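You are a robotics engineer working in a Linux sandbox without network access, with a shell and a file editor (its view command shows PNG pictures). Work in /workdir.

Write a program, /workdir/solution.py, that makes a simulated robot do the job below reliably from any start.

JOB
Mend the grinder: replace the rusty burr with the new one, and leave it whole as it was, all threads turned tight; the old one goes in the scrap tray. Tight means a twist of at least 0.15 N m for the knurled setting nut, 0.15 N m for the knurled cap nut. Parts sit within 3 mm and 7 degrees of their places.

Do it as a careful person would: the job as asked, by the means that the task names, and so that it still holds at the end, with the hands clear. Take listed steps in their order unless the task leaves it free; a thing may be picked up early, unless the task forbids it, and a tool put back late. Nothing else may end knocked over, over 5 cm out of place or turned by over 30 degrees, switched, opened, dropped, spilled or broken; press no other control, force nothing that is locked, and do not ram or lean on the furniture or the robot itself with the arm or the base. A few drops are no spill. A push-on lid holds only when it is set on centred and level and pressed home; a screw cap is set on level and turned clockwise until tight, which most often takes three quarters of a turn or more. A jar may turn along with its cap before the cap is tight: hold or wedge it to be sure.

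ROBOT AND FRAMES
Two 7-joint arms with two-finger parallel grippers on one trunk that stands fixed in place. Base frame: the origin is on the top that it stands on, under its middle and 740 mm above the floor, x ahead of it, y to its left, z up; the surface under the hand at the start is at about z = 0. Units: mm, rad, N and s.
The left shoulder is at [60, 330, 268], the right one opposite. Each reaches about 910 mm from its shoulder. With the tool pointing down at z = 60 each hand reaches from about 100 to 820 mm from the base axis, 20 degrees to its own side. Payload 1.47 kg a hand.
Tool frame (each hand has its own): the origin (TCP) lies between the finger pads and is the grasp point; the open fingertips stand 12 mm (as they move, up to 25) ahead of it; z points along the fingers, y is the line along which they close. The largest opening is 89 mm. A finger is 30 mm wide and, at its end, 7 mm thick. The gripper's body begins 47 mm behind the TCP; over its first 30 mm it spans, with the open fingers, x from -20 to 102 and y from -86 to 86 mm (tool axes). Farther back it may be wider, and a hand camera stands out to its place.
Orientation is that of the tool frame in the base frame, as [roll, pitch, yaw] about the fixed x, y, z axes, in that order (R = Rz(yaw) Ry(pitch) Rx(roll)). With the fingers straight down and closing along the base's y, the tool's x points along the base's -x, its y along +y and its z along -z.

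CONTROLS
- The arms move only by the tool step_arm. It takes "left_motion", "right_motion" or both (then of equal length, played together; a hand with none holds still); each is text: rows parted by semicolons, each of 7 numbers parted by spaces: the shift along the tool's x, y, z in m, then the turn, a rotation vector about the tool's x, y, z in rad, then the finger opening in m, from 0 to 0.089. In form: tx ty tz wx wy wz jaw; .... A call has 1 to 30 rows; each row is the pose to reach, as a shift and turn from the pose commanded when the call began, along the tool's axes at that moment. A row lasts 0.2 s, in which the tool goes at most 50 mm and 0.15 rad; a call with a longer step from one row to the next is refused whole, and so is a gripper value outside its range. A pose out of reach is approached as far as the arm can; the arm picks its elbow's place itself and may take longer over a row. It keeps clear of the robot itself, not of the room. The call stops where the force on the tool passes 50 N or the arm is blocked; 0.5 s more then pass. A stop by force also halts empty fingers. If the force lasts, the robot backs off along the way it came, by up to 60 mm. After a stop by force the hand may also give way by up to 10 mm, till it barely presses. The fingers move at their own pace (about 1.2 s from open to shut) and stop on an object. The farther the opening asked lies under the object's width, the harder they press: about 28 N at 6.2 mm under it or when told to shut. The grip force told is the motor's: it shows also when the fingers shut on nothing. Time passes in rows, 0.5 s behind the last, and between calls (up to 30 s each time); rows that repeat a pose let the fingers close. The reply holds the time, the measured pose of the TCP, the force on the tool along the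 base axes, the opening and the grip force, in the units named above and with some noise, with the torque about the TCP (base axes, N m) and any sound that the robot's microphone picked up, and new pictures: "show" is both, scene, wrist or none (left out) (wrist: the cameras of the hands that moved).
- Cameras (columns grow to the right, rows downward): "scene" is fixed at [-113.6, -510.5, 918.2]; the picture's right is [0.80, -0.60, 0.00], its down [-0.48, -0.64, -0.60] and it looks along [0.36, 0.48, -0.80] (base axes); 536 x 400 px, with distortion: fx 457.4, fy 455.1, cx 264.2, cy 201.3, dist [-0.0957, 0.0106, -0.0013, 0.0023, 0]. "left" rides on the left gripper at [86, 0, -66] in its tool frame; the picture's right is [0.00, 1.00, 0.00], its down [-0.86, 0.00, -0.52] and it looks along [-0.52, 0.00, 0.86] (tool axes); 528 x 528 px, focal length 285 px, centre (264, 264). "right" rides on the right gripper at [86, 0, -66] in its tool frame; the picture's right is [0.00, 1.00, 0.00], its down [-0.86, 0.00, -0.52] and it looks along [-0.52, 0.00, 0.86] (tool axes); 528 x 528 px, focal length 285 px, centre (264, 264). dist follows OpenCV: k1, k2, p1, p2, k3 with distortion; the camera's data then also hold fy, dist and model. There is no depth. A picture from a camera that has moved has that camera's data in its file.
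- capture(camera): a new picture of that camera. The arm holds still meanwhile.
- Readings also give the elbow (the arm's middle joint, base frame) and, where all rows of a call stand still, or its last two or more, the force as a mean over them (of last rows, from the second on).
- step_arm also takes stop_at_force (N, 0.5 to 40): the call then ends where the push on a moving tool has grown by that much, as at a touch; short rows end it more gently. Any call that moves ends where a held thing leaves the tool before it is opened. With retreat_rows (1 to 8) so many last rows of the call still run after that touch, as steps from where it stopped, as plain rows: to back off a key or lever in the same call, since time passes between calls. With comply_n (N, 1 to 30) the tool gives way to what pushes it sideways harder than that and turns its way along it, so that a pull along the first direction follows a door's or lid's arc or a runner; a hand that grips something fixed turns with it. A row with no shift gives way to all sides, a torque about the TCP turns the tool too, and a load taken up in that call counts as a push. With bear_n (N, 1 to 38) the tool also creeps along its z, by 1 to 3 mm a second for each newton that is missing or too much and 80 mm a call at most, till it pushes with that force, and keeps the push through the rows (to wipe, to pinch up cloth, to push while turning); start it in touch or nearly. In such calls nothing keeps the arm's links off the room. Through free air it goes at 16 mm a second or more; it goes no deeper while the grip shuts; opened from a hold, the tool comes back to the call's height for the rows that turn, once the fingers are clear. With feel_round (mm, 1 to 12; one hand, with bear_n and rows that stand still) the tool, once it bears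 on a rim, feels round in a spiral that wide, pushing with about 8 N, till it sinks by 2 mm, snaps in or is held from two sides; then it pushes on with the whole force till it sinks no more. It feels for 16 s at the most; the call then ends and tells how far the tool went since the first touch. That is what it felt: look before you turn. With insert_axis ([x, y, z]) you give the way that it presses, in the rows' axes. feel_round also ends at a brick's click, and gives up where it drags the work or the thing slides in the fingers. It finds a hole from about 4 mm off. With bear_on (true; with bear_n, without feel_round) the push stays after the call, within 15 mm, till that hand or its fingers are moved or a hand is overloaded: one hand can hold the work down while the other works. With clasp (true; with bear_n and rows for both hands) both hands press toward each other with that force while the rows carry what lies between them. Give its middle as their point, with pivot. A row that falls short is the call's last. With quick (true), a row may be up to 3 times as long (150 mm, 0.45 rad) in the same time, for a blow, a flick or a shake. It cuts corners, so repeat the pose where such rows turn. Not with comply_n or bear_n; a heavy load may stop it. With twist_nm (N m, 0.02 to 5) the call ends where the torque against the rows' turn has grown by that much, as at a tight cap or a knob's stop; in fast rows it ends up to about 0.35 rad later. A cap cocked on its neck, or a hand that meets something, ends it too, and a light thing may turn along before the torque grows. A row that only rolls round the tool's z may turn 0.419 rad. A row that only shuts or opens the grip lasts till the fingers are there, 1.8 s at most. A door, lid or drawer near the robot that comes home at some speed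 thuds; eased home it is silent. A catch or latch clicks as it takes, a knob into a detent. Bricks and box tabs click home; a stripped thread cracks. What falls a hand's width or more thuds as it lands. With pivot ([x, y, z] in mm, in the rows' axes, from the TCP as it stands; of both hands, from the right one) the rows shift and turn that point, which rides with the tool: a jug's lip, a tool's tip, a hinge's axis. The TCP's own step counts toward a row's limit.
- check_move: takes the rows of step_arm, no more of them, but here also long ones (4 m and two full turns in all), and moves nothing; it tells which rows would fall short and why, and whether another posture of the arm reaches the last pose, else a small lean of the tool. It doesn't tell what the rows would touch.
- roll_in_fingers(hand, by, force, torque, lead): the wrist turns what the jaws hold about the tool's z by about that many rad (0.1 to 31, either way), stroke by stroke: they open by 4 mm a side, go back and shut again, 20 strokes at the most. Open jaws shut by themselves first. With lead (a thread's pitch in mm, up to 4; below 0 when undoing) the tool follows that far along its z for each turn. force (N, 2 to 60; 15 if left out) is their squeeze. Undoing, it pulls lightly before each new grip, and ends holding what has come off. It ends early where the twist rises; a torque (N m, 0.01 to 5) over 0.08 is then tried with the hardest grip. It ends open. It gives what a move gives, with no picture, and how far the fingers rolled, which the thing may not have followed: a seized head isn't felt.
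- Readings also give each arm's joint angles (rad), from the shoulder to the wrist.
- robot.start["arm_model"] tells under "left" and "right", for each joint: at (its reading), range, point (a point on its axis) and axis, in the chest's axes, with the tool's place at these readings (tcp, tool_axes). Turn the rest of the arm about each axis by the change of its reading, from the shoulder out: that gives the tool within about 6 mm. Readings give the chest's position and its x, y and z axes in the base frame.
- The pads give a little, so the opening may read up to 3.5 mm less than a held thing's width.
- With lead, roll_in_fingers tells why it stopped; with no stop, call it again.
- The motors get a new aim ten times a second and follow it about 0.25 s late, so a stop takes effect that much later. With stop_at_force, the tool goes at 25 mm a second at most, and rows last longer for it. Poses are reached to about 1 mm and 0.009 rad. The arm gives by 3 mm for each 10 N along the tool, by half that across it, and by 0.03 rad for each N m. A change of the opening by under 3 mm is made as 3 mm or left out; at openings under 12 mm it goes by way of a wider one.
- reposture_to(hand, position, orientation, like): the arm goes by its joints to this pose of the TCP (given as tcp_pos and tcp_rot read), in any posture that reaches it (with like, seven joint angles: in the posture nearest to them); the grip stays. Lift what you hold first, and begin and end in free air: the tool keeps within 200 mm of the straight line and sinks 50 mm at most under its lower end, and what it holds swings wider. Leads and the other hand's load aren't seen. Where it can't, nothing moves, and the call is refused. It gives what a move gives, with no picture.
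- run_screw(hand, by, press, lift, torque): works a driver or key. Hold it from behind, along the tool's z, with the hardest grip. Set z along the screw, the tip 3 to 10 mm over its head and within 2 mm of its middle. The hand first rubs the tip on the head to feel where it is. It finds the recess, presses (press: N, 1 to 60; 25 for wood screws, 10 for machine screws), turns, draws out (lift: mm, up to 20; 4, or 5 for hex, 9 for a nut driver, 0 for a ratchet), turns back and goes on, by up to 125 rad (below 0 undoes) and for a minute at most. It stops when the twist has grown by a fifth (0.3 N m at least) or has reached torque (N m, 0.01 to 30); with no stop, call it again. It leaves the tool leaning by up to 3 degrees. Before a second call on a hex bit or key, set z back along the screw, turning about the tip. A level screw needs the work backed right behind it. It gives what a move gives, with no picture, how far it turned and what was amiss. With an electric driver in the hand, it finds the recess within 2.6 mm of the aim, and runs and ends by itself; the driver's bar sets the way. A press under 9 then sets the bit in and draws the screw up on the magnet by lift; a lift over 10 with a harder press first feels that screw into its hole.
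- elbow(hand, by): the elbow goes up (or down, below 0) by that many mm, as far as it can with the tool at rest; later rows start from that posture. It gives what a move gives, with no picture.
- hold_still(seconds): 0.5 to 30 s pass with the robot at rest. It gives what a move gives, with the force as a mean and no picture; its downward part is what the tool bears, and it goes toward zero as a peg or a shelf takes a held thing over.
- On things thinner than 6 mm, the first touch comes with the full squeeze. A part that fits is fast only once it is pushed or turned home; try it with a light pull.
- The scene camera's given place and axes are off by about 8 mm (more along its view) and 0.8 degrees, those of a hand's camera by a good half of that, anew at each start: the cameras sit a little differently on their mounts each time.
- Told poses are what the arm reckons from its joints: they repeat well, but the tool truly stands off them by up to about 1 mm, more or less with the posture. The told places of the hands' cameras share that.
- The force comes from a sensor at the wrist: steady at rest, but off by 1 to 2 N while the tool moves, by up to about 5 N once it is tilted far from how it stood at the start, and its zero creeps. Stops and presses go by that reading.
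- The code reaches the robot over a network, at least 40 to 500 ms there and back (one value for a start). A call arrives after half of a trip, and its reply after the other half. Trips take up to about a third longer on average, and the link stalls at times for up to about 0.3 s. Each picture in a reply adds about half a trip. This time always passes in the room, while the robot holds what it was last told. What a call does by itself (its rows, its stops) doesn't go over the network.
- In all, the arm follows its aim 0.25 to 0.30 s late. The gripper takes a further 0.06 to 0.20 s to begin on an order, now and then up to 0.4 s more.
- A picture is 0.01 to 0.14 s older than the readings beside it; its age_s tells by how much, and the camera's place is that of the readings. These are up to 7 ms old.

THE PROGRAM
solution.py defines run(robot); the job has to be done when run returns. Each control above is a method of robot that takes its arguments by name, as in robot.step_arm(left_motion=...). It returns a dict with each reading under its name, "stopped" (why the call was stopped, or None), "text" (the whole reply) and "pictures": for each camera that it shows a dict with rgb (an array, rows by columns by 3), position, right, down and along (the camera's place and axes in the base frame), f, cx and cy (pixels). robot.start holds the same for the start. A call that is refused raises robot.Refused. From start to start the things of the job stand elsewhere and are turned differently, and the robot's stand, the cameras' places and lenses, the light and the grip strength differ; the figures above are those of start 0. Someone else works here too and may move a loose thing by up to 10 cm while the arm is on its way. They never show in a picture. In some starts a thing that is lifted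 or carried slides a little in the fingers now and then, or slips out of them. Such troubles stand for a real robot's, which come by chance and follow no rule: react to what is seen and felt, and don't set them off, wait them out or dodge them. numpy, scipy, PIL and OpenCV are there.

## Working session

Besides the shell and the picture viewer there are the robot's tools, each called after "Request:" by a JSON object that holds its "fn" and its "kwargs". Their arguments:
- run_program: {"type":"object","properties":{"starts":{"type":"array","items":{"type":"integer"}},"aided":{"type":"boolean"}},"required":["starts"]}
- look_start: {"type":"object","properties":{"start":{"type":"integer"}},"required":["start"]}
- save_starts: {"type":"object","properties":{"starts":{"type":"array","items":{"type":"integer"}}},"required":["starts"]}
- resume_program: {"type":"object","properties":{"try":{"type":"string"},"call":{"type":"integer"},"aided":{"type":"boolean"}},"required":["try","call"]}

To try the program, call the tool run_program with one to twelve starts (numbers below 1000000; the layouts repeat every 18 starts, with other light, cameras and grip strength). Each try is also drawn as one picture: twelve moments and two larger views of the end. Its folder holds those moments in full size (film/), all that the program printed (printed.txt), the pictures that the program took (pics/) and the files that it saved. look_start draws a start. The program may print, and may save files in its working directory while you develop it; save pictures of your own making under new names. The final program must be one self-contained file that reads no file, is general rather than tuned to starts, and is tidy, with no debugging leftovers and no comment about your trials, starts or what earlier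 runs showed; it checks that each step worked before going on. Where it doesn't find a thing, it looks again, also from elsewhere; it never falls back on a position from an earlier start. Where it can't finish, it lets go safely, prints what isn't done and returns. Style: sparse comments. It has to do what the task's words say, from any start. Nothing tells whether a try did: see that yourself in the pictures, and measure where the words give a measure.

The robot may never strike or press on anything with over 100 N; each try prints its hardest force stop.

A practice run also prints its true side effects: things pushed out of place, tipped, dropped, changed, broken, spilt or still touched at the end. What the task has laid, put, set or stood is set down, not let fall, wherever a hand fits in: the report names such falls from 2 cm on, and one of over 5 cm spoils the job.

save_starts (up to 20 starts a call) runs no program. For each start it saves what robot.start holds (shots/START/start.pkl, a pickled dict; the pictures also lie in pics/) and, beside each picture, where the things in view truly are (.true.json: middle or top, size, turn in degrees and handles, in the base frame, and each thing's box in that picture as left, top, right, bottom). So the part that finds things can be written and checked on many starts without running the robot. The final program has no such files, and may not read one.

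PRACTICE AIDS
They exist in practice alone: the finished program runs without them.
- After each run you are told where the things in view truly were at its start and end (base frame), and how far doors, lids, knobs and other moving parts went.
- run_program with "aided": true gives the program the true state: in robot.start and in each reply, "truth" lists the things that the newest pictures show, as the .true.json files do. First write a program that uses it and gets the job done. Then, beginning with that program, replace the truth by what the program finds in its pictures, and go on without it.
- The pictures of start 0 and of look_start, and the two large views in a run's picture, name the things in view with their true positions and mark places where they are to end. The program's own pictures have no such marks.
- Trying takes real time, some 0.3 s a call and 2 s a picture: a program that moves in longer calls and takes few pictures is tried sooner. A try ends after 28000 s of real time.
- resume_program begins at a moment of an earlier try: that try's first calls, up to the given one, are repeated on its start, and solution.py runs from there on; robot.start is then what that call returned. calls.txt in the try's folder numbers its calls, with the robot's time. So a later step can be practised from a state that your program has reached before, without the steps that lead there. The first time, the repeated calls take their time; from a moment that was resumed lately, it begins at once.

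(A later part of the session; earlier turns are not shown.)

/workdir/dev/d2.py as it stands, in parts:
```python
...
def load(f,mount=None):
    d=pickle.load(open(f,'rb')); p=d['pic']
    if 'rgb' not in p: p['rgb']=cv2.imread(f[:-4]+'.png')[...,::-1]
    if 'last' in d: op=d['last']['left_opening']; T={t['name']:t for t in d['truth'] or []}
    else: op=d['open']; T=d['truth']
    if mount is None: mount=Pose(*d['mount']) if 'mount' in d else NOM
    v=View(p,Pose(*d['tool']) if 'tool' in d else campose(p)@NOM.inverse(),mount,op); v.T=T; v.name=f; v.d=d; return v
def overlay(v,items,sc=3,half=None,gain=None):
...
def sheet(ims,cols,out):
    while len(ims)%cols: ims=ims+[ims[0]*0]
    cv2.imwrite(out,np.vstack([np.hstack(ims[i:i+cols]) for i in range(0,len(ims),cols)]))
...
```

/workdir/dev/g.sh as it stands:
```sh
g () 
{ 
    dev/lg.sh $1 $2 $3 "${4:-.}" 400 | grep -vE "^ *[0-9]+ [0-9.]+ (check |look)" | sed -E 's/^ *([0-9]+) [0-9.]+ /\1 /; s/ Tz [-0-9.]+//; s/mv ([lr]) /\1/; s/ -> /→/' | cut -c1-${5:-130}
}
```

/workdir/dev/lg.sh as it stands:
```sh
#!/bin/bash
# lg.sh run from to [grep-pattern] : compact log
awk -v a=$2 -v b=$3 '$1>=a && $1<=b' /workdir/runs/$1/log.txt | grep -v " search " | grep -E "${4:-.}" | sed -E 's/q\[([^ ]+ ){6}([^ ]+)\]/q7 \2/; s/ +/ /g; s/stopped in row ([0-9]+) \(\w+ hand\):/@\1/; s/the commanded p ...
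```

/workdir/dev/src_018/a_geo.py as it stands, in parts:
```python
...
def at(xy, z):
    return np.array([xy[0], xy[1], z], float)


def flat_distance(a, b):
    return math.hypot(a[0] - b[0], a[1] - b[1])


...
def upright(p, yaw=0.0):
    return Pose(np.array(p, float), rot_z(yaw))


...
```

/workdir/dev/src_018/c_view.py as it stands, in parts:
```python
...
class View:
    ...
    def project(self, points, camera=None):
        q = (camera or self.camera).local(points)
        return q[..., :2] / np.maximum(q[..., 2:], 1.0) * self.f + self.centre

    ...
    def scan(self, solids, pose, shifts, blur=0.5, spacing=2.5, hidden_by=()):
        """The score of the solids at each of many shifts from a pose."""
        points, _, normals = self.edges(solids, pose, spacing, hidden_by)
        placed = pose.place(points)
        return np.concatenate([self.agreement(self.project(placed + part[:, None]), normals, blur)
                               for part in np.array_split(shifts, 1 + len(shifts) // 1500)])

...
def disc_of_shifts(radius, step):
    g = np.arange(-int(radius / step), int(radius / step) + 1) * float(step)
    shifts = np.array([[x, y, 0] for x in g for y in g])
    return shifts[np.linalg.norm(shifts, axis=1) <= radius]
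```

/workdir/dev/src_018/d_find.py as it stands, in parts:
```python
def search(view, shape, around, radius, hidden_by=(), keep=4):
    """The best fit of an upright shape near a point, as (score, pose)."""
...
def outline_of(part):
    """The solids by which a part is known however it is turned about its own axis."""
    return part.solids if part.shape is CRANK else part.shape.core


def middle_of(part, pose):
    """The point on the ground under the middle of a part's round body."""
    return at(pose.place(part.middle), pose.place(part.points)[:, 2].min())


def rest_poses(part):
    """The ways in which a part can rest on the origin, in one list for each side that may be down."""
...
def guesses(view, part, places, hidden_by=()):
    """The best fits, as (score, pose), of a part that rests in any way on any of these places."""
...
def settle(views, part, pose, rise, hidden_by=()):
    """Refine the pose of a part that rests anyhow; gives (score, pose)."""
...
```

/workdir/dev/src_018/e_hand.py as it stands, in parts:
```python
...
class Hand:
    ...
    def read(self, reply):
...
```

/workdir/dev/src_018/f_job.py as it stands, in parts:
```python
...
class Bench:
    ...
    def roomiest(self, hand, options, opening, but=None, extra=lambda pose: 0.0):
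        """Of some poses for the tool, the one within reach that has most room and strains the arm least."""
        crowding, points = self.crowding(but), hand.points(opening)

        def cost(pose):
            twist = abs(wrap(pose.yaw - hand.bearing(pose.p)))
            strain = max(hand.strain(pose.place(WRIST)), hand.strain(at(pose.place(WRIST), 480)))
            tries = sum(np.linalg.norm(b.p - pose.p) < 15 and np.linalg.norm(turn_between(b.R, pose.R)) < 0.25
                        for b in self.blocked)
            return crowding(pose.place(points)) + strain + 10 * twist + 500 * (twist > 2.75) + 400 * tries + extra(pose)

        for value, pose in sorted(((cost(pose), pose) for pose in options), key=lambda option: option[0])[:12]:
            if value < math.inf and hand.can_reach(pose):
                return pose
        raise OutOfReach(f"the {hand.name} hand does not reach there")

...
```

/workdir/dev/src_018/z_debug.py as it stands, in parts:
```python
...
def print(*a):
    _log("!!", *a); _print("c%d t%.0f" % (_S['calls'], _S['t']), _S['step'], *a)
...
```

```bash
cd /workdir; cat dev/d2.py dev/ed.py dev/drops.py; grep -h "inspect cap nut [TF]" runs/018_*/log.txt | cut -c1-170 | head -20
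```

```text
import pickle,glob,os,sys,time
for f in sorted(glob.glob('src/[a-y]_*.py')): exec(compile(open(f).read(),f,'exec'))
np.set_printoptions(suppress=True,precision=2,linewidth=200)
NOM=Pose(np.array([86.5,0,-66.2]),np.c_[[0,1,0],[-0.8558,0,-0.5173],[-0.5173,0,0.8558]])
def campose(p):
    R=np.c_[p['right'],p['down'],p['along']]; u,_,v=np.linalg.svd(R); return Pose(np.array(p['position'],float),u@v)
def load(f,mount=None):
    d=pickle.load(open(f,'rb')); p=d['pic']
    if 'rgb' not in p: p['rgb']=cv2.imread(f[:-4]+'.png')[...,::-1]
    if 'last' in d: op=d['last']['left_opening']; T={t['name']:t for t in d['truth'] or []}
    else: op=d['open']; T=d['truth']
    if mount is None: mount=Pose(*d['mount']) if 'mount' in d else NOM
    v=View(p,Pose(*d['tool']) if 'tool' in d else campose(p)@NOM.inverse(),mount,op); v.T=T; v.name=f; v.d=d; return v
def overlay(v,items,sc=3,half=None,gain=None):
    g=gain or 170/np.percentile(v.rgb,80)
    im=cv2.resize(np.clip(255*(v.rgb[...,::-1]*g/255)**0.7,0,255).astype(np.uint8),None,fx=sc,fy=sc,interpolation=cv2.INTER_CUBIC)
    P=[]
    for it in items:
        _,px,_=v.edges(it[0],it[1],1.5,it[2] if len(it)>2 else ()); P.append(px)
        for q in px: cv2.circle(im,tuple(int(x) for x in (q+0.5)*sc),1,(0,255,0),-1)
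    if half:
        P=np.vstack(P); c=((P.min(0)+P.max(0))/2*sc).astype(int); im=cv2.getRectSubPix(im,(2*half,2*half),(float(c[0]),float(c[1])))
    return im
def sheet(ims,cols,out):
    while len(ims)%cols: ims=ims+[ims[0]*0]
    cv2.imwrite(out,np.vstack([np.hstack(ims[i:i+cols]) for i in range(0,len(ims),cols)]))
class FakeRobot:
    start=pickle.load(open('shots/0/start.pkl','rb'))
def job(v):
    J=Repair(FakeRobot()); d=v.d; P={p.name:p for p in J.parts+[J.new_burr]}; J.P=P
    J.grinder=Pose(*d['grinder']); J.fitted=[P[n] for n,_ in d['fitted']]
    for n,y in d['fitted']: P[n].yaw=y
    for n,q in d['loose']: P[n].pose=Pose(*q)
    J.table.bare=np.unpackbits(d['bare'])[:180*320].reshape(180,320)>0; J.tray=Pose(*d['tray']); J.mat=Pose(*d['mat']); return J
def sub(f,a,b,n=1):
    s=open(f).read(); assert s.count(a)>=1,(f,a); assert n is None or s.count(a)==n,(f,a,s.count(a)); open(f,'w').write(s.replace(a,b))
def between(f,a,b,new):
    s=open(f).read(); i=s.index(a); j=s.index(b,i+1) if b else len(s); open(f,'w').write(s[:i]+new+s[j:])
A,B,C,D,H,J,Z=['src/'+x+'.py' for x in 'a_geo b_parts c_view d_find e_hand f_job z_debug'.split()]
import sys,re,glob,collections
for d in sorted(glob.glob(f'runs/{sys.argv[1]}_start*')):
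    L=open(d+'/log.txt').read().split('\n'); cur=None; out=[]
    for l in L:
        m=re.match(r'\s*(\d+)\s+([\d.]+) (.*)',l)
        if not m: continue
        c,t,s=int(m[1]),float(m[2]),m[3]
        if s.startswith('DROP'):
            cur=dict(c=c,t=t,name=s.split()[1][:5],true='',ev='',end=t); out.append(cur); continue
        if not cur: continue
        if s.startswith('== take_off') or s.startswith('== put_on'):
            if cur['name'] not in s: cur=None; continue
        cur['end']=t
        m=re.search(r'TRUE\[\[([-\d.]+), ([-\d.]+)\] y\S+ t(\d+) z\[([-\d.]+)',s)
        if m and not cur['true'] and (s.startswith('guesses') or s.startswith('inspect')): cur['true']='(%d,%d) t%s z%d'%(float(m[1]),float(m[2]),m[3],float(m[4]))
        if s.startswith('inspect'): cur['ev']+='I' if ' True ' in s else 'i'
        if s.startswith('== locate'): cur['ev']+=' L'
        if s.startswith('== stand_up'): cur['ev']+='U'
        if s.startswith('== pick_up'): cur['ev']+='P'
        if s.startswith('!!') and 'dropped' not in s: cur['ev']+='!'+('F' if '50 N' in s else 'm' if 'met some' in s else 'c' if 'not close' in s else 'r' if 'reach' in s or 'short' in s else 's' if 'surface' in s else 'l' if 'left the' in s else 'N' if 'not found' in s else 'o')
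        if s.startswith('FAIL'): cur['ev']+=' FAIL'
    print(d[9:])
    for o in out: print('  c%d %s %s %ds%s'%(o['c'],o['name'],o['true'],o['end']-o['t'],o['ev'][:90]))
  81  180.8 inspect cap nut True [170.1 -24.5   0. ] y1.4 t0.0 mid [170.1 -24.5   0. ] TRUE[[171.0, -25.0] y-153.0 t0 z[0.0, 20.0]]
 105  218.6 inspect cap nut True [138.1  53.9   0. ] y-11.2 t0.0 mid [138.1  53.9   0. ] TRUE[[139.0, 53.0] y172.0 t180 z[0.0, 20.0]]
  84  211.2 inspect cap nut True [354.3  -9.9   0. ] y8.4 t0.0 mid [354.3  -9.9   0. ] TRUE[[354.0, -10.0] y-68.0 t0 z[0.0, 20.0]]
 114  264.9 inspect cap nut True [380.4 -22.7   0. ] y7.7 t0.0 mid [380.4 -22.7   0. ] TRUE[[381.0, -22.0] y-93.0 t180 z[0.0, 20.0]]
  77  170.8 inspect cap nut True [ 108.9 -111.7    0. ] y-7.5 t0.0 mid [ 108.9 -111.7    0. ] TRUE[[109.0, -112.0] y90.0 t180 z[0.0, 20.0]]
 103  208.5 inspect cap nut True [ 83.9 -92.6   0. ] y17.1 t0.0 mid [ 83.9 -92.6   0. ] TRUE[[84.0, -92.0] y-1.0 t0 z[0.0, 20.0]]
  85  185.1 inspect cap nut True [281.6 -82.2   0. ] y7.5 t0.0 mid [281.6 -82.2   0. ] TRUE[[282.0, -83.0] y54.0 t180 z[0.0, 20.0]]
 111  223.3 inspect cap nut True [303.6  -1.4   0. ] y-9.7 t0.0 mid [303.6  -1.4   0. ] TRUE[[304.0, -2.0] y-40.0 t180 z[0.0, 20.0]]
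  81  190.2 inspect cap nut True [324.4  24.3   0. ] y-9.1 t0.0 mid [324.4  24.3   0. ] TRUE[[325.0, 24.0] y110.0 t180 z[0.0, 20.0]]
 107  241.1 inspect cap nut True [ 324.6 -102.3   13.1] y78.0 t88.7 mid [326.7 -92.5  -0. ] TRUE[[327.0, -92.0] y168.0 t90 z[-3.0, 30.0]]
 130  281.3 inspect cap nut True [347.  -4.   0.] y-0.0 t0.0 mid [347.  -4.   0.] TRUE[[347.0, -4.0] y-139.0 t0 z[0.0, 20.0]]
  83  190.8 inspect cap nut True [155.2 -46.2   0. ] y-3.7 t0.0 mid [155.2 -46.2   0. ] TRUE[[155.0, -45.0] y-85.0 t0 z[0.0, 20.0]]
  97  208.4 inspect cap nut True [109.9  17.9   0. ] y-7.9 t0.0 mid [109.9  17.9   0. ] TRUE[[110.0, 19.0] y-79.0 t0 z[0.0, 20.0]]
 121  249.2 inspect cap nut True [172.8 -24.5   0. ] y-14.5 t0.0 mid [172.8 -24.5   0. ] TRUE[[173.0, -24.0] y-180.0 t180 z[0.0, 20.0]]
```

```bash
cd /workdir; cat > dev/t8.py <<'P'
exec(open('dev/d2.py').read())
import re
def cases(name,runs='018'):
    out=[]
    for d in sorted(glob.glob('runs/%s_start*'%runs)):
        looks=[]
        for l in open(d+'/log.txt'):
            m=re.search(r' look (\d+_[lr])',l)
            if m: looks.append(d+'/'+m[1]+'.pkl')
            m=re.search(r'inspect %s (True|False) .*mid \[([^\]]*)\] TRUE\[\[([-\d.]+), ([-\d.]+)\] y(\S+) t(\d+) z\[([-\d.]+), ([-\d.]+)'%name,l)
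            if m: out.append(dict(ok=m[1]=='True',looks=looks[-2:],xy=np.array([float(m[3]),float(m[4])]),yaw=float(m[5]),tilt=int(m[6]),z=(float(m[7]),float(m[8])),mid=np.array(m[2].split(),float),line=l))
    return out
def crop(v,p,half=45,sc=3):
    c=v.project(p); g=170/np.percentile(v.rgb,80)
    im=np.clip(255*(v.rgb[...,::-1]*g/255)**0.7,0,255).astype(np.uint8)
    return cv2.resize(cv2.getRectSubPix(im,(2*half,2*half),(float(c[0]),float(c[1]))),None,fx=sc,fy=sc,interpolation=cv2.INTER_CUBIC)
if __name__=='__main__':
    cs=cases('cap nut'); ims=[]
    for c in cs:
        v=load(c['looks'][0]); im=crop(v,at(c['xy'],10),36,3); cv2.putText(im,str(c['tilt']),(3,15),0,0.5,(0,255,0)); ims.append(im)
    sheet(ims,5,'v/a.png')
P
python3 dev/t8.py
```

```text
(no output)
```

View /workdir/v/a.png

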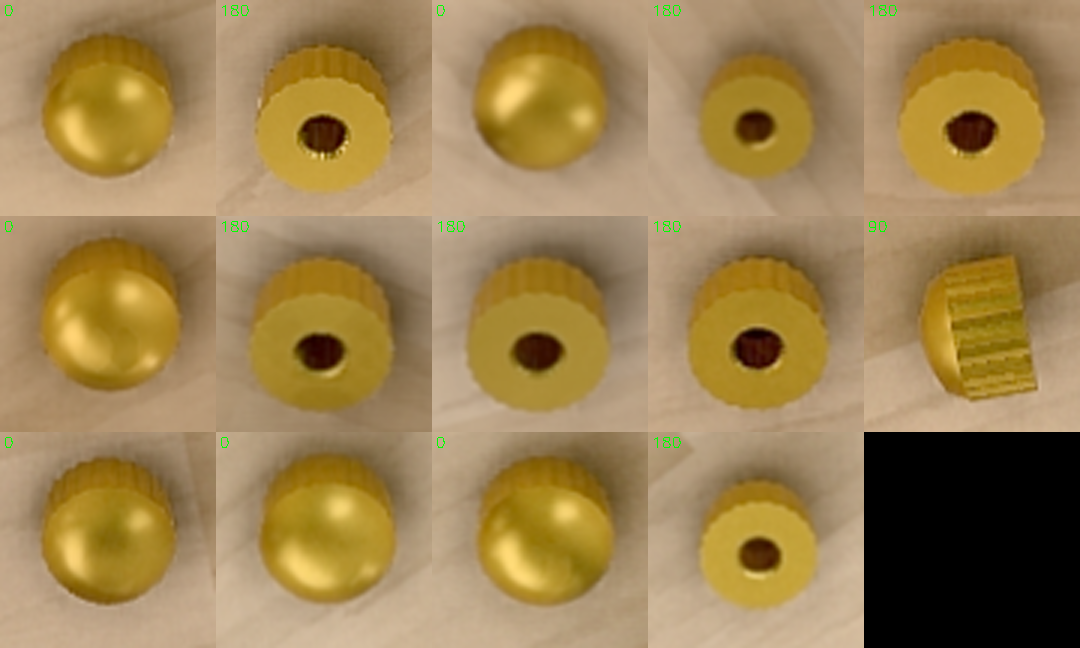

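```bash
cd /workdir; cat > dev/t9.py <<'P'
__name__='x'; exec(open('dev/t8.py').read())
name=sys.argv[1]; ims=[]
for c in cases(name)[:int(sys.argv[2])]:
    vs=[load(f) for f in c['looks']]; J=job(vs[0]); part=J.P[name]; place=at(c['mid'],max(c['z'][0],0) if c['tilt'] in(0,180) else c['mid'][2])
    res=[]
    for poses in rest_poses(part):
        sh=disc_of_shifts(6,1.0); best=None
        for pose in poses:
            sc=sum(v.scan(outline_of(part),upright(place)@pose,sh,1.0) for v in vs)
            if best is None or sc.max()>best[0]: best=sc.max(),upright(place+sh[sc.argmax()])@pose
        res.append(settle(vs,part,best[1],1.0))
    print(c['looks'][0][5:],c['ok'],'true t%d y%d'%(c['tilt'],c['yaw']),'off %.0f'%flat_distance(c['xy'],c['mid']),' | '.join('%.2f t%.0f z%.1f'%(s,math.degrees(p.tilt),middle_of(part,p)[2]) for s,p in res))
P
python3 dev/t9.py "cap nut" 14
```

```text
018_start1/009_l.pkl True true t0 y-153 off 1 0.92 t0 z0.3 | 0.52 t94 z-1.0 | 0.47 t180 z-0.8
018_start1/013_l.pkl True true t180 y172 off 1 0.79 t1 z6.1 | 0.71 t80 z-0.8 | 0.78 t180 z-0.6
018_start12/009_l.pkl True true t0 y-68 off 0 0.89 t0 z-0.2 | 0.46 t86 z-1.1 | 0.50 t180 z-1.4
018_start12/013_l.pkl True true t180 y-93 off 1 0.85 t1 z6.5 | 0.62 t86 z0.2 | 0.73 t180 z-0.2
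018_start16/009_l.pkl True true t180 y90 off 0 0.72 t2 z3.8 | 0.63 t85 z-0.0 | 0.77 t180 z-0.1
018_start16/013_l.pkl True true t0 y-1 off 1 0.88 t1 z-0.3 | 0.55 t93 z-1.9 | 0.48 t179 z-1.6
018_start2/009_l.pkl True true t180 y54 off 1 0.81 t1 z6.4 | 0.65 t83 z-0.5 | 0.77 t180 z-0.1
018_start2/013_l.pkl True true t180 y-40 off 1 0.81 t0 z6.4 | 0.69 t82 z-0.6 | 0.81 t180 z-0.1
018_start4/009_l.pkl True true t180 y110 off 1 0.82 t2 z6.4 | 0.72 t81 z-0.6 | 0.76 t179 z-0.1
018_start4/013_l.pkl True true t90 y168 off 1 0.67 t2 z4.4 | 0.82 t89 z-0.0 | 0.47 t178 z-1.4
018_start4/015_l.pkl True true t0 y-139 off 0 0.92 t0 z-0.0 | 0.55 t94 z-1.8 | 0.43 t179 z0.6
018_start7/009_l.pkl True true t0 y-85 off 1 0.91 t0 z0.4 | 0.73 t89 z-4.9 | 0.42 t179 z0.8
018_start7/013_l.pkl True true t0 y-79 off 1 0.89 t0 z0.5 | 0.50 t92 z-1.5 | 0.42 t180 z-0.9
018_start7/017_l.pkl True true t180 y-180 off 1 0.80 t1 z7.0 | 0.71 t82 z-0.3 | 0.77 t179 z0.4
```

```bash
cd /workdir; python3 dev/t9.py "spacer sleeve" 40 > v/s.txt & python3 dev/t9.py "setting nut" 14 > v/n.txt; wait; cat v/n.txt v/s.txt | cut -c5-
```

```text
start1/039_l.pkl True true t180 y-100 off 0 0.84 t1 z-0.2 | 0.28 t90 z-5.0
start1/043_l.pkl True true t180 y176 off 0 0.76 t0 z0.6 | 0.25 t91 z0.7
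start12/041_l.pkl True true t0 y-112 off 1 0.74 t0 z0.0 | 0.31 t91 z-0.2
start12/045_l.pkl True true t0 y-114 off 0 0.74 t1 z-0.7 | 0.26 t91 z0.4
start16/039_l.pkl True true t180 y-114 off 1 0.77 t0 z-0.2 | 0.22 t89 z-0.3
start16/043_l.pkl True true t180 y-71 off 0 0.75 t1 z-1.0 | 0.23 t92 z-1.6
start2/045_l.pkl False true t0 y87 off 105 0.01 t1 z0.1 | 0.04 t91 z0.1
start2/048_l.pkl False true t0 y87 off 105 0.05 t4 z0.7 | 0.06 t92 z-0.6
start2/050_l.pkl False true t0 y87 off 105 0.01 t1 z-0.6 | 0.03 t92 z-0.3
start2/052_l.pkl False true t0 y87 off 105 0.03 t3 z-1.0 | 0.02 t89 z0.8
start2/055_l.pkl False true t0 y87 off 105 0.02 t1 z-0.2 | 0.01 t91 z-0.0
start2/059_l.pkl True true t0 y87 off 0 0.65 t1 z-0.2 | 0.32 t78 z-3.3
start2/064_r.pkl True true t0 y132 off 0 0.65 t1 z-0.0 | 0.19 t91 z-1.3
start7/042_l.pkl True true t180 y-23 off 1 0.76 t0 z-0.3 | 0.26 t85 z-0.1
start1/063_l.pkl True true t90 y129 off 1 0.39 t3 z-1.2 | 0.58 t89 z-1.0
start1/067_l.pkl False true t90 y129 off 1 0.35 t6 z-4.0 | 0.77 t90 z-1.1
start1/069_l.pkl False true t90 y129 off 1 0.23 t3 z0.9 | 0.33 t90 z-0.2
start1/072_l.pkl True true t90 y129 off 1 0.35 t4 z-1.1 | 0.67 t90 z-0.5
start1/074_l.pkl True true t90 y160 off 1 0.33 t1 z-0.1 | 0.77 t90 z-0.6
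start1/077_l.pkl False true t90 y159 off 1 0.28 t2 z-2.5 | 0.52 t92 z-1.2
start1/079_l.pkl False true t90 y159 off 1 0.24 t3 z-1.0 | 0.38 t89 z-1.2
start1/081_l.pkl True true t90 y159 off 1 0.32 t3 z0.7 | 0.78 t90 z-0.4
start12/094_l.pkl True true t90 y17 off 1 0.34 t4 z-2.2 | 0.69 t90 z-0.3
start12/096_l.pkl True true t90 y-70 off 0 0.35 t3 z-2.3 | 0.70 t90 z-1.5
start12/098_l.pkl True true t90 y78 off 1 0.26 t2 z-1.9 | 0.69 t90 z-0.6
start12/100_l.pkl True true t90 y109 off 1 0.38 t5 z-3.5 | 0.69 t90 z-1.2
start12/102_l.pkl True true t180 y-96 off 0 0.76 t2 z-0.7 | 0.49 t91 z-2.0
start12/106_r.pkl True true t90 y129 off 0 0.40 t1 z-0.7 | 0.60 t91 z-1.1
start12/109_l.pkl True true t180 y77 off 1 0.74 t2 z-0.6 | 0.39 t88 z-2.9
start2/167_l.pkl True true t90 y-136 off 1 0.38 t4 z-0.5 | 0.62 t85 z-0.9
start2/170_l.pkl True true t180 y128 off 1 0.70 t1 z-0.1 | 0.51 t86 z-3.9
start2/174_r.pkl True true t180 y142 off 0 0.81 t1 z0.1 | 0.42 t91 z-0.7
start7/075_l.pkl True true t180 y-77 off 1 0.74 t1 z-0.2 | 0.49 t91 z-0.5
start7/079_l.pkl True true t0 y-85 off 0 0.73 t1 z0.2 | 0.45 t89 z-1.5
```

```bash
cd /workdir; cat > dev/t10.py <<'P'
__name__='x'; exec(open('dev/t8.py').read())
name=sys.argv[1]; ims=[]; half=int(sys.argv[3]); sc=float(sys.argv[4])
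for c in [c for c in cases(name) if 20<c['tilt']<170 and flat_distance(c['xy'],c['mid'])<40][:int(sys.argv[2])]:
    m=re.search(r'(True|False) \[([^\]]*)\] y(\S+) t(\S+)',c['line'])
    for f in c['looks']:
        v=load(f); im=crop(v,at(c['xy'],10),half,sc); cv2.putText(im,f[9:-4]+' '+m[1][0]+m[4],(3,15),0,0.45,(0,255,0)); ims.append(im)
sheet(ims,6,'v/a.png')
P
python3 dev/t10.py "spacer sleeve" 12 30 3; source dev/g.sh; g 018_start1 0 2000 "inspect spacer sleeve [TF]" 150 | head -3;  grep -n "inspect spacer" runs/018_start1/log.txt | head -1
```

```text
516 inspect spacer sleeve True [356.6 -96.7 8.8] y-141.3 t91.1 mid [362.8 -91.7 -1. ] TRUE[[364,-92] y129.0 t90 z[-4,21]]
543 inspect spacer sleeve False [356.6 -96.7 8.8] y-141.3 t91.1 mid [362.8 -91.7 -1. ] TRUE[[364,-92] y129.0 t90 z[-4,21]]
553 inspect spacer sleeve False [356.6 -96.7 8.8] y-141.3 t91.1 mid [362.8 -91.7 -1. ] TRUE[[364,-92] y129.0 t90 z[-4,21]]
654: 508 1018.6 == inspect spacer sleeve
```

View /workdir/v/a.png

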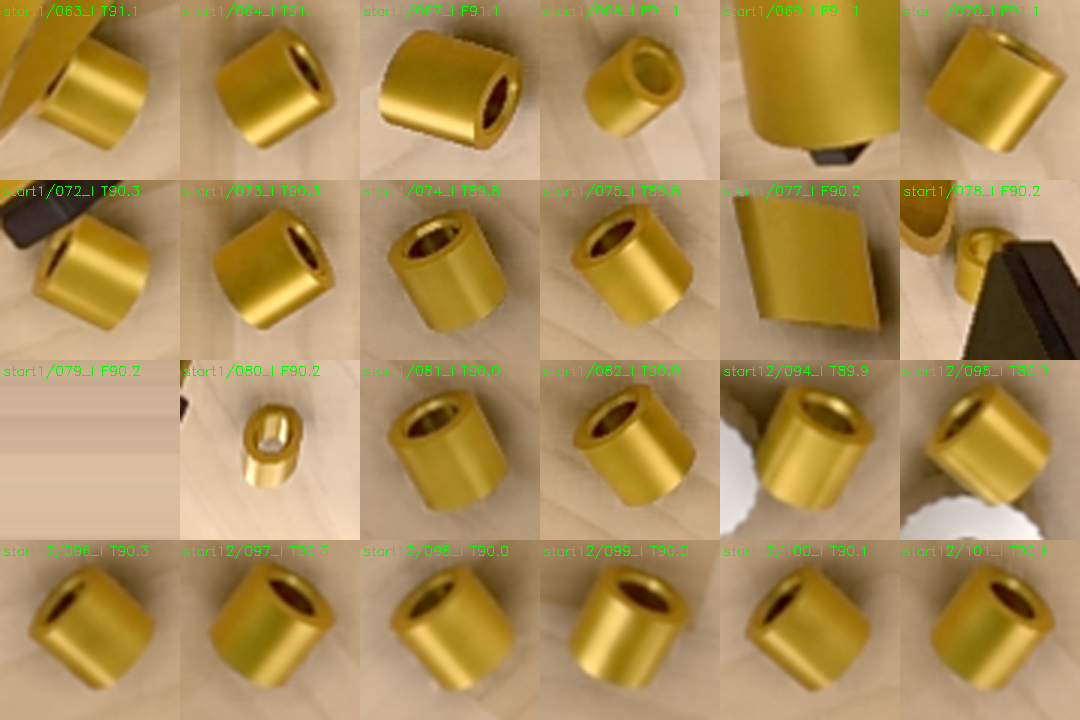

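```bash
cd /workdir; cat > dev/t11.py <<'P'
__name__='x'; exec(open('dev/t8.py').read())
name=sys.argv[1]; ims=[]
for c in [c for c in cases(name) if 20<c['tilt']<170 and c['ok']][:int(sys.argv[2])]:
    vs=[load(f) for f in c['looks']]; J=job(vs[0]); part=J.P[name]; place=at(c['mid'],0)
    fits = [pose for view in vs for _, pose in guesses(view, part, place + disc_of_shifts(6, 1.2))[:2]]
    value, pose = max((settle(vs, part, pose, 3.0) for pose in fits), key=lambda fit: fit[0])
    print(c['looks'][0],round(value,2),'axis %.0f'%math.degrees(math.atan2(pose.R[1,2],pose.R[0,2])),c['yaw'])
    for v in vs: ims.append(overlay(v,[(outline_of(part),pose)],int(sys.argv[4]),int(sys.argv[3])))
sheet(ims,6,'v/a.png')
P
python3 dev/t11.py "spacer sleeve" 6 90 3; n=$(grep "look 094_l" runs/018_start12/log.txt | awk '{print $1}'); source dev/g.sh; g 018_start12 $((n+5)) $((n+32)) . 200
```

```text
runs/018_start1/063_l.pkl 0.58 axis 39 129.0
runs/018_start1/072_l.pkl 0.66 axis -141 129.0
runs/018_start1/074_l.pkl 0.77 axis -111 160.0
runs/018_start1/081_l.pkl 0.78 axis -112 159.0
runs/018_start12/094_l.pkl 0.69 axis 107 17.0
runs/018_start12/096_l.pkl 0.7 axis 20 -70.0
698 l16 [3.7 -5.5 31.7] -0.75→[136.3,-147.5,54.8] q7 -0.25 F [0.3 -0.1 0.2] o 37.7 
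699 l4 [0.1 0. -0. ] 0.00→[136.4,-147.5,54.7] q7 -0.25 F [0.3 0. 0.2] o 37.7 
700 l5 [6.4 0. 23.8] 0.00→[136.6,-148,34] q7 -0.26 F [0.1 0.3 1.1] o 37.7 @5 touch
701 l1 [-0.3 0. -1. ] 0.00→[136.5,-148.1,34.8] q7 -0.26 F [0.2 0.3 0. ] o 37.7 
702 l3 [0. 0. 0.] 0.00→[136.5,-148.1,34.8] q7 -0.26 F [0.2 0.2 0.1] o 17.5 
703 l2 [-3.9 -0. -14.5] 0.00→[136.6,-147.6,49.9] q7 -0.25 F [0.3 0. -0.4] o 17.5 
704 parking spacer sleeve [364.8 -162. 34.9] tw -1.8 crowd 0
705 l20 [61.9 -213.6 -86.3] 1.49→[365.5,-161.6,118.1] q7 -1.82 F [0.4 0.3 -0.3] o 17.5 
706 l2 [10.6 0. 39.3] 0.00→[364.5,-161.3,76.6] q7 -1.82 F [0.4 0.2 -0.3] o 17.5 
707 l7 [8.2 0. 30.9] 0.00→[365.3,-161.8,45.1] q7 -1.84 F [0.4 0.1 -0.4] o 17.5 
708 l9 [4.6 0. 17.4] 0.00→[364.5,-161.9,35] q7 -1.84 F [0.6 0. 0.5] o 17.5 @7 touch
709 l3 [0. 0. 0.] 0.00→[364.4,-161.9,34.9] q7 -1.84 F [0.5 0.1 0.1] o 35.5 
710 l2 [0. 0. -48.] 0.00→[352.7,-165.9,81] q7 -1.80 F [0.2 0.6 -0.3] o 35.5 
710 == inspect spacer sleeve
712 l20 [-52.8 -0.5 -143.1] -1.90→[366.7,-161.2,232.8] q7 -0.20 F [0.3 0.3 -0.1] o 35.5 
713 l9 [8.9 -3.2 146.8] -0.48→[369.5,-160.3,85.7] q7 0.12 F [0.4 -0.1 0. ] o 35.5 
716 l4 [-0.1 0.1 -146.6] 0.00→[369.5,-160.5,233.2] q7 0.22 F [0.3 0.3 0. ] o 35.5 
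717 l5 [0. 0. 0.] 1.80→[370.2,-159.9,232.7] q7 -1.44 F [0.4 0.1 -0.2] o 35.5 
718 l7 [-0. 0. 146.7] -0.00→[369.9,-160.3,85.7] q7 -1.53 F [0. 0.3 -0.1] o 35.5 
719 guesses n429 0.68 [370. -160.] t90 | 0.43 [370. -163.] t2 TRUE[[370,-160] y-70.0 t90 z[-4,21]]
719 guesses n429 0.71 [369. -160.] t90 | 0.38 [370. -162.] t1 TRUE[[370,-160] y-70.0 t90 z[-4,21]]
719 inspect spacer sleeve True [362. -162.7 8.1] y-158.9 t90.3 mid [369.6 -160. -1.5] TRUE[[370,-160] y-70.0 t90 z[-4,21]]
719 == stand_up spacer sleeve
721 l16 [4.9 3.5 31.7] 0.59→[363.9,-162,54.1] q7 -1.84 F [0.6 0.2 -0.1] o 38.9 
722 l4 [-0. -0. 0.] -0.00→[364,-162.2,54.2] q7 -1.84 F [0.7 0.3 -0. ] o 38.9 
723 l5 [6.2 0. 23.5] -0.00→[364.3,-162.2,30] q7 -1.83 F [0.1 0. 0.1] o 38.9 
724 l3 [0. 0. 0.] 0.00→[364,-162.2,29.9] q7 -1.83 F [0.2 0.1 -0. ] o 17.5 
725 l2 [-3.9 -0. -14.5] 0.00→[363.9,-162.1,45.6] q7 -1.84 F [0.4 0.3 -0.6] o 17.5 
```

View /workdir/v/a.png

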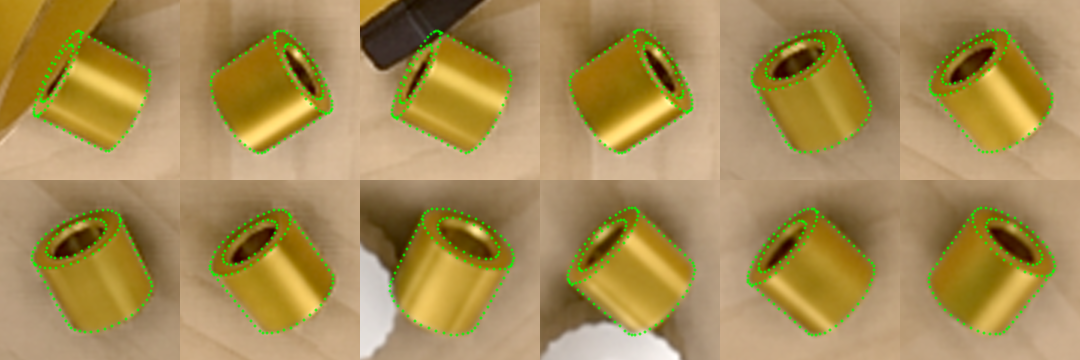

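```bash
cd /workdir; for s in 1 2 4 7 12 16; do grep -B3 "mv.*50 N" runs/018_start$s/log.txt | grep -E "mv|parking" | sed -E "s/^ *([0-9]+) +[0-9.]+ +/s$s \1 /; s/ Tz .*stopped in row/ @/; s/ Tz .*//; s/\(.*//; s/  +/ /g" | cut -c1-175; done; python3 dev/drops.py 018 | grep -E "start|hopp|rust|new|crank" | cut -c1-100
```

```text
s2 822 mv l 5 [ 1.6 2. 50.8] 0.39 -> [400.1, 83.7, 86.1] q[0.45 0.05 0.26 2.46 -0.47 0.62 -1.43] F [-0.8 0.3 0.1]
s2 823 mv l 4 [-0.1 -0.1 0. ] 0.00 -> [400.3, 83.7, 86.3] q[0.45 0.05 0.26 2.46 -0.47 0.62 -1.43] F [-0.8 0.2 0.1]
s2 824 mv l 4 [ 4.5 -0. 16.9] 0.00 -> [400.4, 83.9, 68.2] q[0.45 0.10 0.25 2.46 -0.52 0.58 -1.38] F [-0.7 0.2 0. ]
s2 825 mv l 3 [0. 0. 0.] 0.00 -> [401.1, 82.8, 71.6] q[0.45 0.10 0.25 2.46 -0.52 0.58 -1.39] F [-1.4 0.4 1.5] @ 1 
s7 233 mv l 3 [-2.7 0.2 -0. ] -0.00 -> [309.6, 239.7, 76.5] q[-0.35 -0.57 0.83 2.91 0.63 0.74 0.56] F [ 0.7 -0.1 -0.2]
s7 234 mv l 7 [-0. 0. 32.] 0.00 -> [310.2, 239.3, 44.5] q[-0.41 -0.40 0.92 2.93 0.63 0.55 0.57] F [ 0.1 -0.5 -0.5]
s7 235 mv l 9 [-0. 0. 18.] 0.00 -> [311.7, 239.2, 37.4] q[-0.43 -0.35 0.94 2.93 0.61 0.50 0.58] F [ 0.4 -0.4 0. ] @ 6 
s12 455 mv l 16 [ -0.2 3.1 140.6] -1.00 -> [166.8, 174.1, 85.8] q[0.39 -0.64 0.57 2.95 0.45 1.07 -0.02] F [ 0. 0.3 -0.1]
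s12 456 mv l 4 [ 0.2 0. -0. ] 0.00 -> [167.4, 173.2, 85.9] q[0.38 -0.64 0.57 2.95 0.45 1.07 -0.02] F [ 0.1 0.4 -0.1]
s12 457 mv l 4 [ 4.5 -0. 17.1] 0.00 -> [167.4, 173.3, 67.8] q[0.38 -0.57 0.59 2.96 0.47 0.98 -0.02] F [ 0.1 0.3 -0.2]
s12 458 mv l 3 [0. 0. 0.] 0.00 -> [168.5, 172.0, 71.8] q[0.38 -0.58 0.59 2.96 0.46 1.00 -0.02] F [-0.3 1.2 5.3] @ 1 
s16 447 mv l 3 [ -0. 0. -107.2] 0.00 -> [309.0, -213.1, 232.8] q[0.33 0.82 1.28 1.40 -0.78 1.48 -0.76] F [-0.8 0. -0.4]
s16 448 mv l 5 [0. 0. 0.] -1.65 -> [308.8, -213.2, 233.1] q[0.44 0.66 1.01 1.41 -0.56 1.38 0.77] F [-1.1 -0.4 -0.1]
s16 449 mv l 9 [ 6.1 1.2 178.1] 0.00 -> [312.7, -217.9, 104.7] q[0.59 0.99 0.90 1.19 -0.57 1.48 0.71] F [-0.8 0.2 2.5] @ 9 
s16 603 mv r 16 [ 2.4 4.6 71.7] 0.85 -> [316.5, -214.2, 106.0] q[-0.22 -0.43 0.50 2.78 0.58 0.92 0.85] F [-1.2 -0.2 1.4] @ 16 
s16 606 mv r 6 [ -7.9 0.2 -28.9] 0.00 -> [316.4, -214.4, 235.2] q[-0.22 -0.66 0.37 2.55 0.46 1.38 0.95] F [-1. 1. -0.5]
s16 608 mv r 6 [ 46.8 0.4 175. ] -0.00 -> [316.6, -214.5, 105.6] q[-0.20 -0.41 0.48 2.77 0.56 0.92 0.86] F [-1.4 1. 2. ] @ 6 
start1
  c133 crank (189,8) t0 z0 106s LIP!mP!mP!mP
  c181 crank (170,-47) t73 z-6 132s LIUi LIP
  c356 hoppe (430,-118) t73 z-18 246s LiiIU!rU!rU!rU!rU!rU!r FAIL
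start12
  c145 crank (127,-81) t90 z-1 259s LIU!r LIUIP
  c243 crank (361,-95) t73 z-6 124s LIUIP
  c417 hoppe (313,126) t0 z0 79s LIP
  c441 hoppe (165,175) t180 z-7 727s LIU!F LIUi LIUi LIUi LIUi!o LIUi LIPP
  c948 rusty  1527s LIU!s LIUIUIUIUIUIUIUI!oUIUIUIUIUIUIUIUI!oUIUIUIUIUIUIUIUI!oUIUIUIUIUIUIUIUI!oUI
  c1838 new  76s L!r LiIP
  c1881 new  422s LiIU!s LIU!r LIUIUIUIUIUIUIUI!o FAIL
start16
  c131 crank (248,-29) t73 z-6 200s LIUIUIP LIP
  c211 crank (284,-3) t0 z0 71s LIP
  c350 hoppe  108s LIU!rU!rU!rU!rU!rU!r FAIL
  c631 rusty  78s LIUIP
  c680 rusty  49s LIP
  c728 new  162s LIUIUIUIP
  c823 new  185s LIU!m LIU!m LIUIUIP
start2
  c141 crank (306,-174) t73 z-6 180s LIUIUIP
  c230 crank (299,-278) t0 z0 211s LIP!mP!l LIUIP
  c569 hoppe (362,295) t73 z-33 1893s LIUi LIUi LIUi LIUi!o LIUi LIUi LIUi LIU!F LIUi LIUi LiIUi LIU
  c1334 rusty (291,186) t0 z4 48s LIP
  c1359 rusty (263,190) t180 z4 116s LIUIUIP
  c1444 new (271,-389) t0 z6 31s LIP
  c1465 new (227,-389) t103 z-7 122s LIU!l LIUIP
start4
  c159 crank (161,-29) t90 z-1 123s LIUIP
  c210 crank (301,212) t74 z-5 1198s LiiiiiiIU!m Liiiiiiiiii!r L!r LiiiiIU!c Liiiiiiiiii!r FAIL
start7
  c151 crank (361,181) t73 z-6 118s LIUIP
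  c202 crank (387,238) t0 z0 172s LIP!l LIP
  c377 hoppe (75,209) t180 z-4 432s LIUi LIU!rU!rUi LIUi LIU!rU!rU!rU!r FAIL
  c612 rusty (299,396) t0 z4 125s LIP!mP!mP!mP!mP
  c673 rusty (312,391) t0 z4 44s LIP
  c720 new (256,-181) t0 z6 39s LIP
  c744 new (181,-248) t103 z-13 425s Liiiiiiiiiiiiiiiiiii!r LIU!r!r!r!r FAIL
```

```bash
cd /workdir; for r in 011_start5 015_start3 015_start5; do grep -A14 "has left" runs/$r/log.txt | grep -m1 -o "TRUE.*"; done; grep -h "did not sit well" runs/01[1-9]_*/log.txt | wc -l; grep -h "check_hold.*False" runs/01[1-79]_*/log.txt | cut -c1-200; source dev/g.sh; g 018_start12 452 490 "==|inspect|mv|parking|!!" 170 | head -42
```

```text
TRUE[[253.0, -239.0] y44.0 t116 z[-12.0, 45.0]]
TRUE[[364.0, -204.0] y-6.0 t0 z[0.0, 35.0]]
TRUE[[265.0, -21.0] y-20.0 t73 z[-6.0, 33.0]]
1
 240  531.0 check_hold spacer sleeve False hold [ 0.2 -0.2 37.7] 0.87 world [306.  129.5 195.9] y15.4 t1.2 TRUE[[306.0, 129.0] y-152.0 t1 z[195.0, 212.0]]
452 l4 [-0.1 0.1 5.9] -0.00→[170.6,173.1,226.5] q7 -0.79 F [0.5 0.1 0. ] o 88.8 
453 inspect hopper True [165.5 174.7 61.6] y-179.7 t178.8 mid [164.9 175. -5.6] TRUE[[165,175] y-113.0 t180 z[-7,60]]
453 == stand_up hopper
455 l16 [-0.2 3.1 140.6] -1.00→[166.8,174.1,85.8] q7 -0.02 F [0. 0.3 -0.1] o 88.8 
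456 l4 [0.2 0. -0. ] 0.00→[167.4,173.2,85.9] q7 -0.02 F [0.1 0.4 -0.1] o 88.8 
457 l4 [4.5 -0. 17.1] 0.00→[167.4,173.3,67.8] q7 -0.02 F [0.1 0.3 -0.2] o 88.8 
458 l3 [0. 0. 0.] 0.00→[168.5,172,71.8] q7 -0.02 F [-0.3 1.2 5.3] o 68.4 @1 the force on the tool passed its limit at 50 N (the readings are from after the stop); 
458 !! the left arm @1 the force on the tool passed its limit at 50 N (the readings are from after the stop); 
458 == back_off 
459 l3 [0. 0. 0.] 0.00→[167.4,173.5,67.9] q7 -0.02 F [0.2 0.4 0.1] o 78.0 
460 l20 [-25.6 0.1 -96.5] 0.00→[167.1,173,167.7] q7 -0.01 F [0.1 0.2 -0.2] o 78.0 
461 l13 [-16.5 0.1 -63.4] 0.00→[168.1,172.6,233.5] q7 0.00 F [0. 0.3 -0.4] o 78.0 
461 == take_off hopper
461 == locate hopper
463 l8 [-3.1 -0.5 2.2] 0.42→[165,175.1,232] q7 -0.32 F [0.2 0.2 -0. ] o 88.8 
464 == inspect hopper
466 l8 [-0.5 0.9 4.3] -0.59→[164,174.4,228.1] q7 0.14 F [0.3 0.4 -0.2] o 88.8 
469 l1 [-0. -0. -3.5] 0.00→[163.8,174.3,231.1] q7 0.14 F [0.4 0.3 0. ] o 88.8 
470 l3 [0. 0. 0.] 1.20→[164,174.7,231.4] q7 -0.78 F [0.3 0.3 -0.2] o 88.8 
471 l4 [-0.1 -0.2 2.8] -0.00→[164,175.1,228.2] q7 -0.78 F [0.1 0.4 -0.3] o 88.8 
472 inspect hopper True [165. 174.7 68.3] y-176.9 t179.2 mid [164.7 175. 1.2] TRUE[[164,175] y-113.0 t180 z[0,67]]
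472 == stand_up hopper
474 l13 [1.5 -2.4 136.7] -0.85→[166.4,174.2,91.9] q7 -0.11 F [0. 0.4 -0.4] o 88.8 
475 l4 [0.2 0.1 -0.1] 0.00→[166.8,173.3,92] q7 -0.11 F [0.3 0.5 -0.2] o 88.8 
476 l4 [4.5 0. 16.7] 0.00→[166.8,173.8,74.3] q7 -0.11 F [0.1 0.4 0.2] o 88.8 
477 l3 [0. 0. 0.] 0.00→[166.7,173.7,74.4] q7 -0.11 F [0.1 0.2 0.4] o 68.9 
478 l2 [-3.9 0. -14.5] 0.00→[166.5,173.3,89.4] q7 -0.11 F [0.3 0.4 -1.7] o 68.9 
479 parking hopper [165.2 209.2 68.4] tw -2.0 crowd 0
480 l20 [-65.7 -19.2 -174.9] 1.62→[165.5,199.8,275.3] q7 -1.51 F [0. 0.1 -1.4] o 68.9 
481 l10 [-104.6 5.2 128. ] 0.39→[165.2,209.5,110.5] q7 -2.15 F [0. 0.6 -1.6] o 68.9 
482 l7 [-26.2 0. 18.4] 0.00→[164.9,209.2,77.9] q7 -2.18 F [-0.1 0.5 -1.5] o 68.9 
483 l9 [-14.7 0. 10.3] 0.00→[165.3,209.3,68.4] q7 -2.19 F [-0.2 0.7 -0.9] o 68.9 @7 touch
484 l3 [0. 0. 0.] 0.00→[165.4,209.4,68.4] q7 -2.19 F [0. 0.9 -0.3] o 87.1 
485 l2 [0. -0. -48.] 0.00→[203,219.1,96.5] q7 -2.20 F [0. 0.6 -0.3] o 87.1 
485 == inspect hopper
487 l20 [140. 0.1 -39.1] -1.24→[156.3,207.1,233.7] q7 -0.80 F [0.1 -0.3 -0.1] o 87.1 
488 l11 [-1.4 27.1 6.3] -0.86→[129.8,199.2,227.3] q7 -0.10 F [0.3 0.1 0.1] o 87.1 
```

```bash
cd /workdir; cat > dev/ups.py <<'P'
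import re,sys,glob,math,collections
for d in sorted(glob.glob(f'runs/{sys.argv[1]}_start*')):
    out=[];tilt=None;cur=None
    for l in open(d+'/log.txt'):
        m=re.search(r'(guesses|inspect|spot).*TRUE\[\[([-\d.]+), ([-\d.]+)\] y\S+ t(\d+)',l)
        if m:
            tilt=m[4]
            if cur and 'after' not in cur and cur['done']: cur['after']=tilt
        if '== stand_up' in l: cur=dict(c=l.split()[0],name=l.split()[4][:4],before=tilt,leans=[],done=False,ev=''); out.append(cur); continue
        if cur and not cur['done']:
            if '==' in l: cur['done']=True
            if '!!' in l: cur['ev']+='!'+l.split('!!')[1].strip()[-22:]
            m=re.search(r'mv . \d+ \[ *(\S+) +(\S+) +(\S+) *\]',l)
            if m:
                x,y,z=map(float,m.groups()); n=math.hypot(x,z)
                if abs(n-15)<0.2 and z<0: cur['leans'].append('%.2f'%math.atan2(-x,-z))
                if abs(n-32)<0.2 and z>0: cur['leans'].append('%.2f'%math.atan2(x,z))
    print(d[9:]); last=None;n=0
    print('  '+' | '.join('%s %s %s>%s (%s)%s'%(o['c'],o['name'],o['before'],o.get('after'),','.join(o['leans']),o['ev']) for o in out[:int(sys.argv[2])]))
P
python3 dev/ups.py 018 24 | sed 's/left hand does not reach there/reach/g; s/ not reach there//g; s/hand does//g; s/0\.//g'
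```

```text
start1
  193 cran 73>0 (26,-96) | 466 hopp 73>None ()!d does | 472 hopp 73>None ()!d does | 476 hopp 73>None ()!d does | 480 hopp 73>None ()!d does | 484 hopp 73>None ()!d does | 488 hopp 73>90 ()!d does | 516 spac 90>90 ()!something on their way | 566 spac 90>90 (26,26) | 587 spac 90>90 (26,-96,26)!urface where it should | 637 spac 90>None (15,26,-96)
start12
  160 cran 90>90 (26,26)!he left arm fell short | 208 cran 90>0 (26,-96) | 257 cran 73>0 (26,-96) | 453 hopp 180>180 ()!s now the measured one | 472 hopp 180>73 (26,-96) | 501 hopp 73>180 (-35,-96) | 532 hopp 180>180 (26,-96) | 568 hopp 180>73 (26,-96) | 600 hopp 73>85 (-35,-96) | 696 spac 90>90 (12,26,26) | 719 spac 90>90 (15,26,26) | 743 spac 90>90 (15,26,26) | 765 spac 90>180 (15,26,-96) | 831 spac 90>180 (26,-96)!e right arm fell short | 960 rust 180>None (26,-96,26)!urface where it should | 987 rust 180>None (26,-96) | 1010 rust 180>None (26,26) | 1031 rust 180>None (26,26) | 1052 rust 180>None (26,26) | 1073 rust 180>None (26,26) | 1094 rust 180>None (26,26) | 1115 rust 180>None (26,26) | 1139 rust 180>None (26,26) | 1160 rust 180>None (26,26)
start16
  141 cran 73>73 (26,26) | 161 cran 73>0 (26,-96) | 364 hopp 180>None ()!d does | 380 hopp 180>None ()!d does | 384 hopp 180>None ()!d does | 388 hopp 180>None ()!d does | 392 hopp 180>None ()!d does | 396 hopp 180>None ()!d does | 445 spac 180>None ()!s now the measured one | 452 spac 180>None ()!something on their way | 601 spac 180>None ()!s now the measured one | 606 spac 180>None ()!s now the measured one | 645 rust 180>None (26,-96) | 740 new 180>None (26,26) | 768 new 180>None (26,26) | 791 new 180>None (26,-96) | 833 new 180>None ()!something on their way | 848 new 180>None ()!something on their way | 865 new 180>None (26,-96) | 888 new 180>None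 (26,-96)
start2
  153 cran 73>73 (26,26) | 191 cran 73>0 (26,-96) | 279 cran 90>0 (26,-96) | 583 hopp 73>170 (-35,-96) | 615 hopp 170>180 (26,-96) | 648 hopp 180>180 (26,-96) | 681 hopp 180>180 (26,-96) | 717 hopp 180>180 (26,-96) | 750 hopp 180>180 (26,-96) | 785 hopp 180>180 (26,-96) | 820 hopp 180>None ()!s now the measured one | 841 hopp 180>73 (26,-96) | 872 hopp 73>73 (-35,-96) | 918 hopp 73>169 (-35,-96) | 952 hopp 169>180 (26)!has left the left hand | 974 hopp 180>178 (26,-96) | 1004 hopp 178>180 (26)!has left the left hand | 1026 hopp 180>73 (26,-96) | 1061 hopp 73>73 (-35,-96) | 1092 hopp 73>73 (-35,-96) | 1125 hopp 73>73 (-35,-96) | 1159 hopp 73>156 (-35,-96) | 1190 hopp 156>90 (26)!has left the left hand | 1227 spac 90>180 (26)!has left the left hand
start4
  107 cap 90>0 (26,-96) | 174 cran 90>0 (26,-96) | 290 cran 74>74 ()!something on their way | 501 cran 74>74 ()!not close on the crank
start7
  163 cran 73>0 (26,-96) | 387 hopp 180>73 (26,-96) | 418 hopp 73>None ()!he left arm fell short | 437 hopp 73>None ()!d does | 442 hopp 73>73 (-35,-96) | 473 hopp 73>73 (-35,-96) | 506 hopp 73>None ()!d does | 513 hopp 73>None ()!d does | 518 hopp 73>None ()!d does | 523 hopp 73>180 ()!d does | 1020 new 103>None (26,-96)
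```

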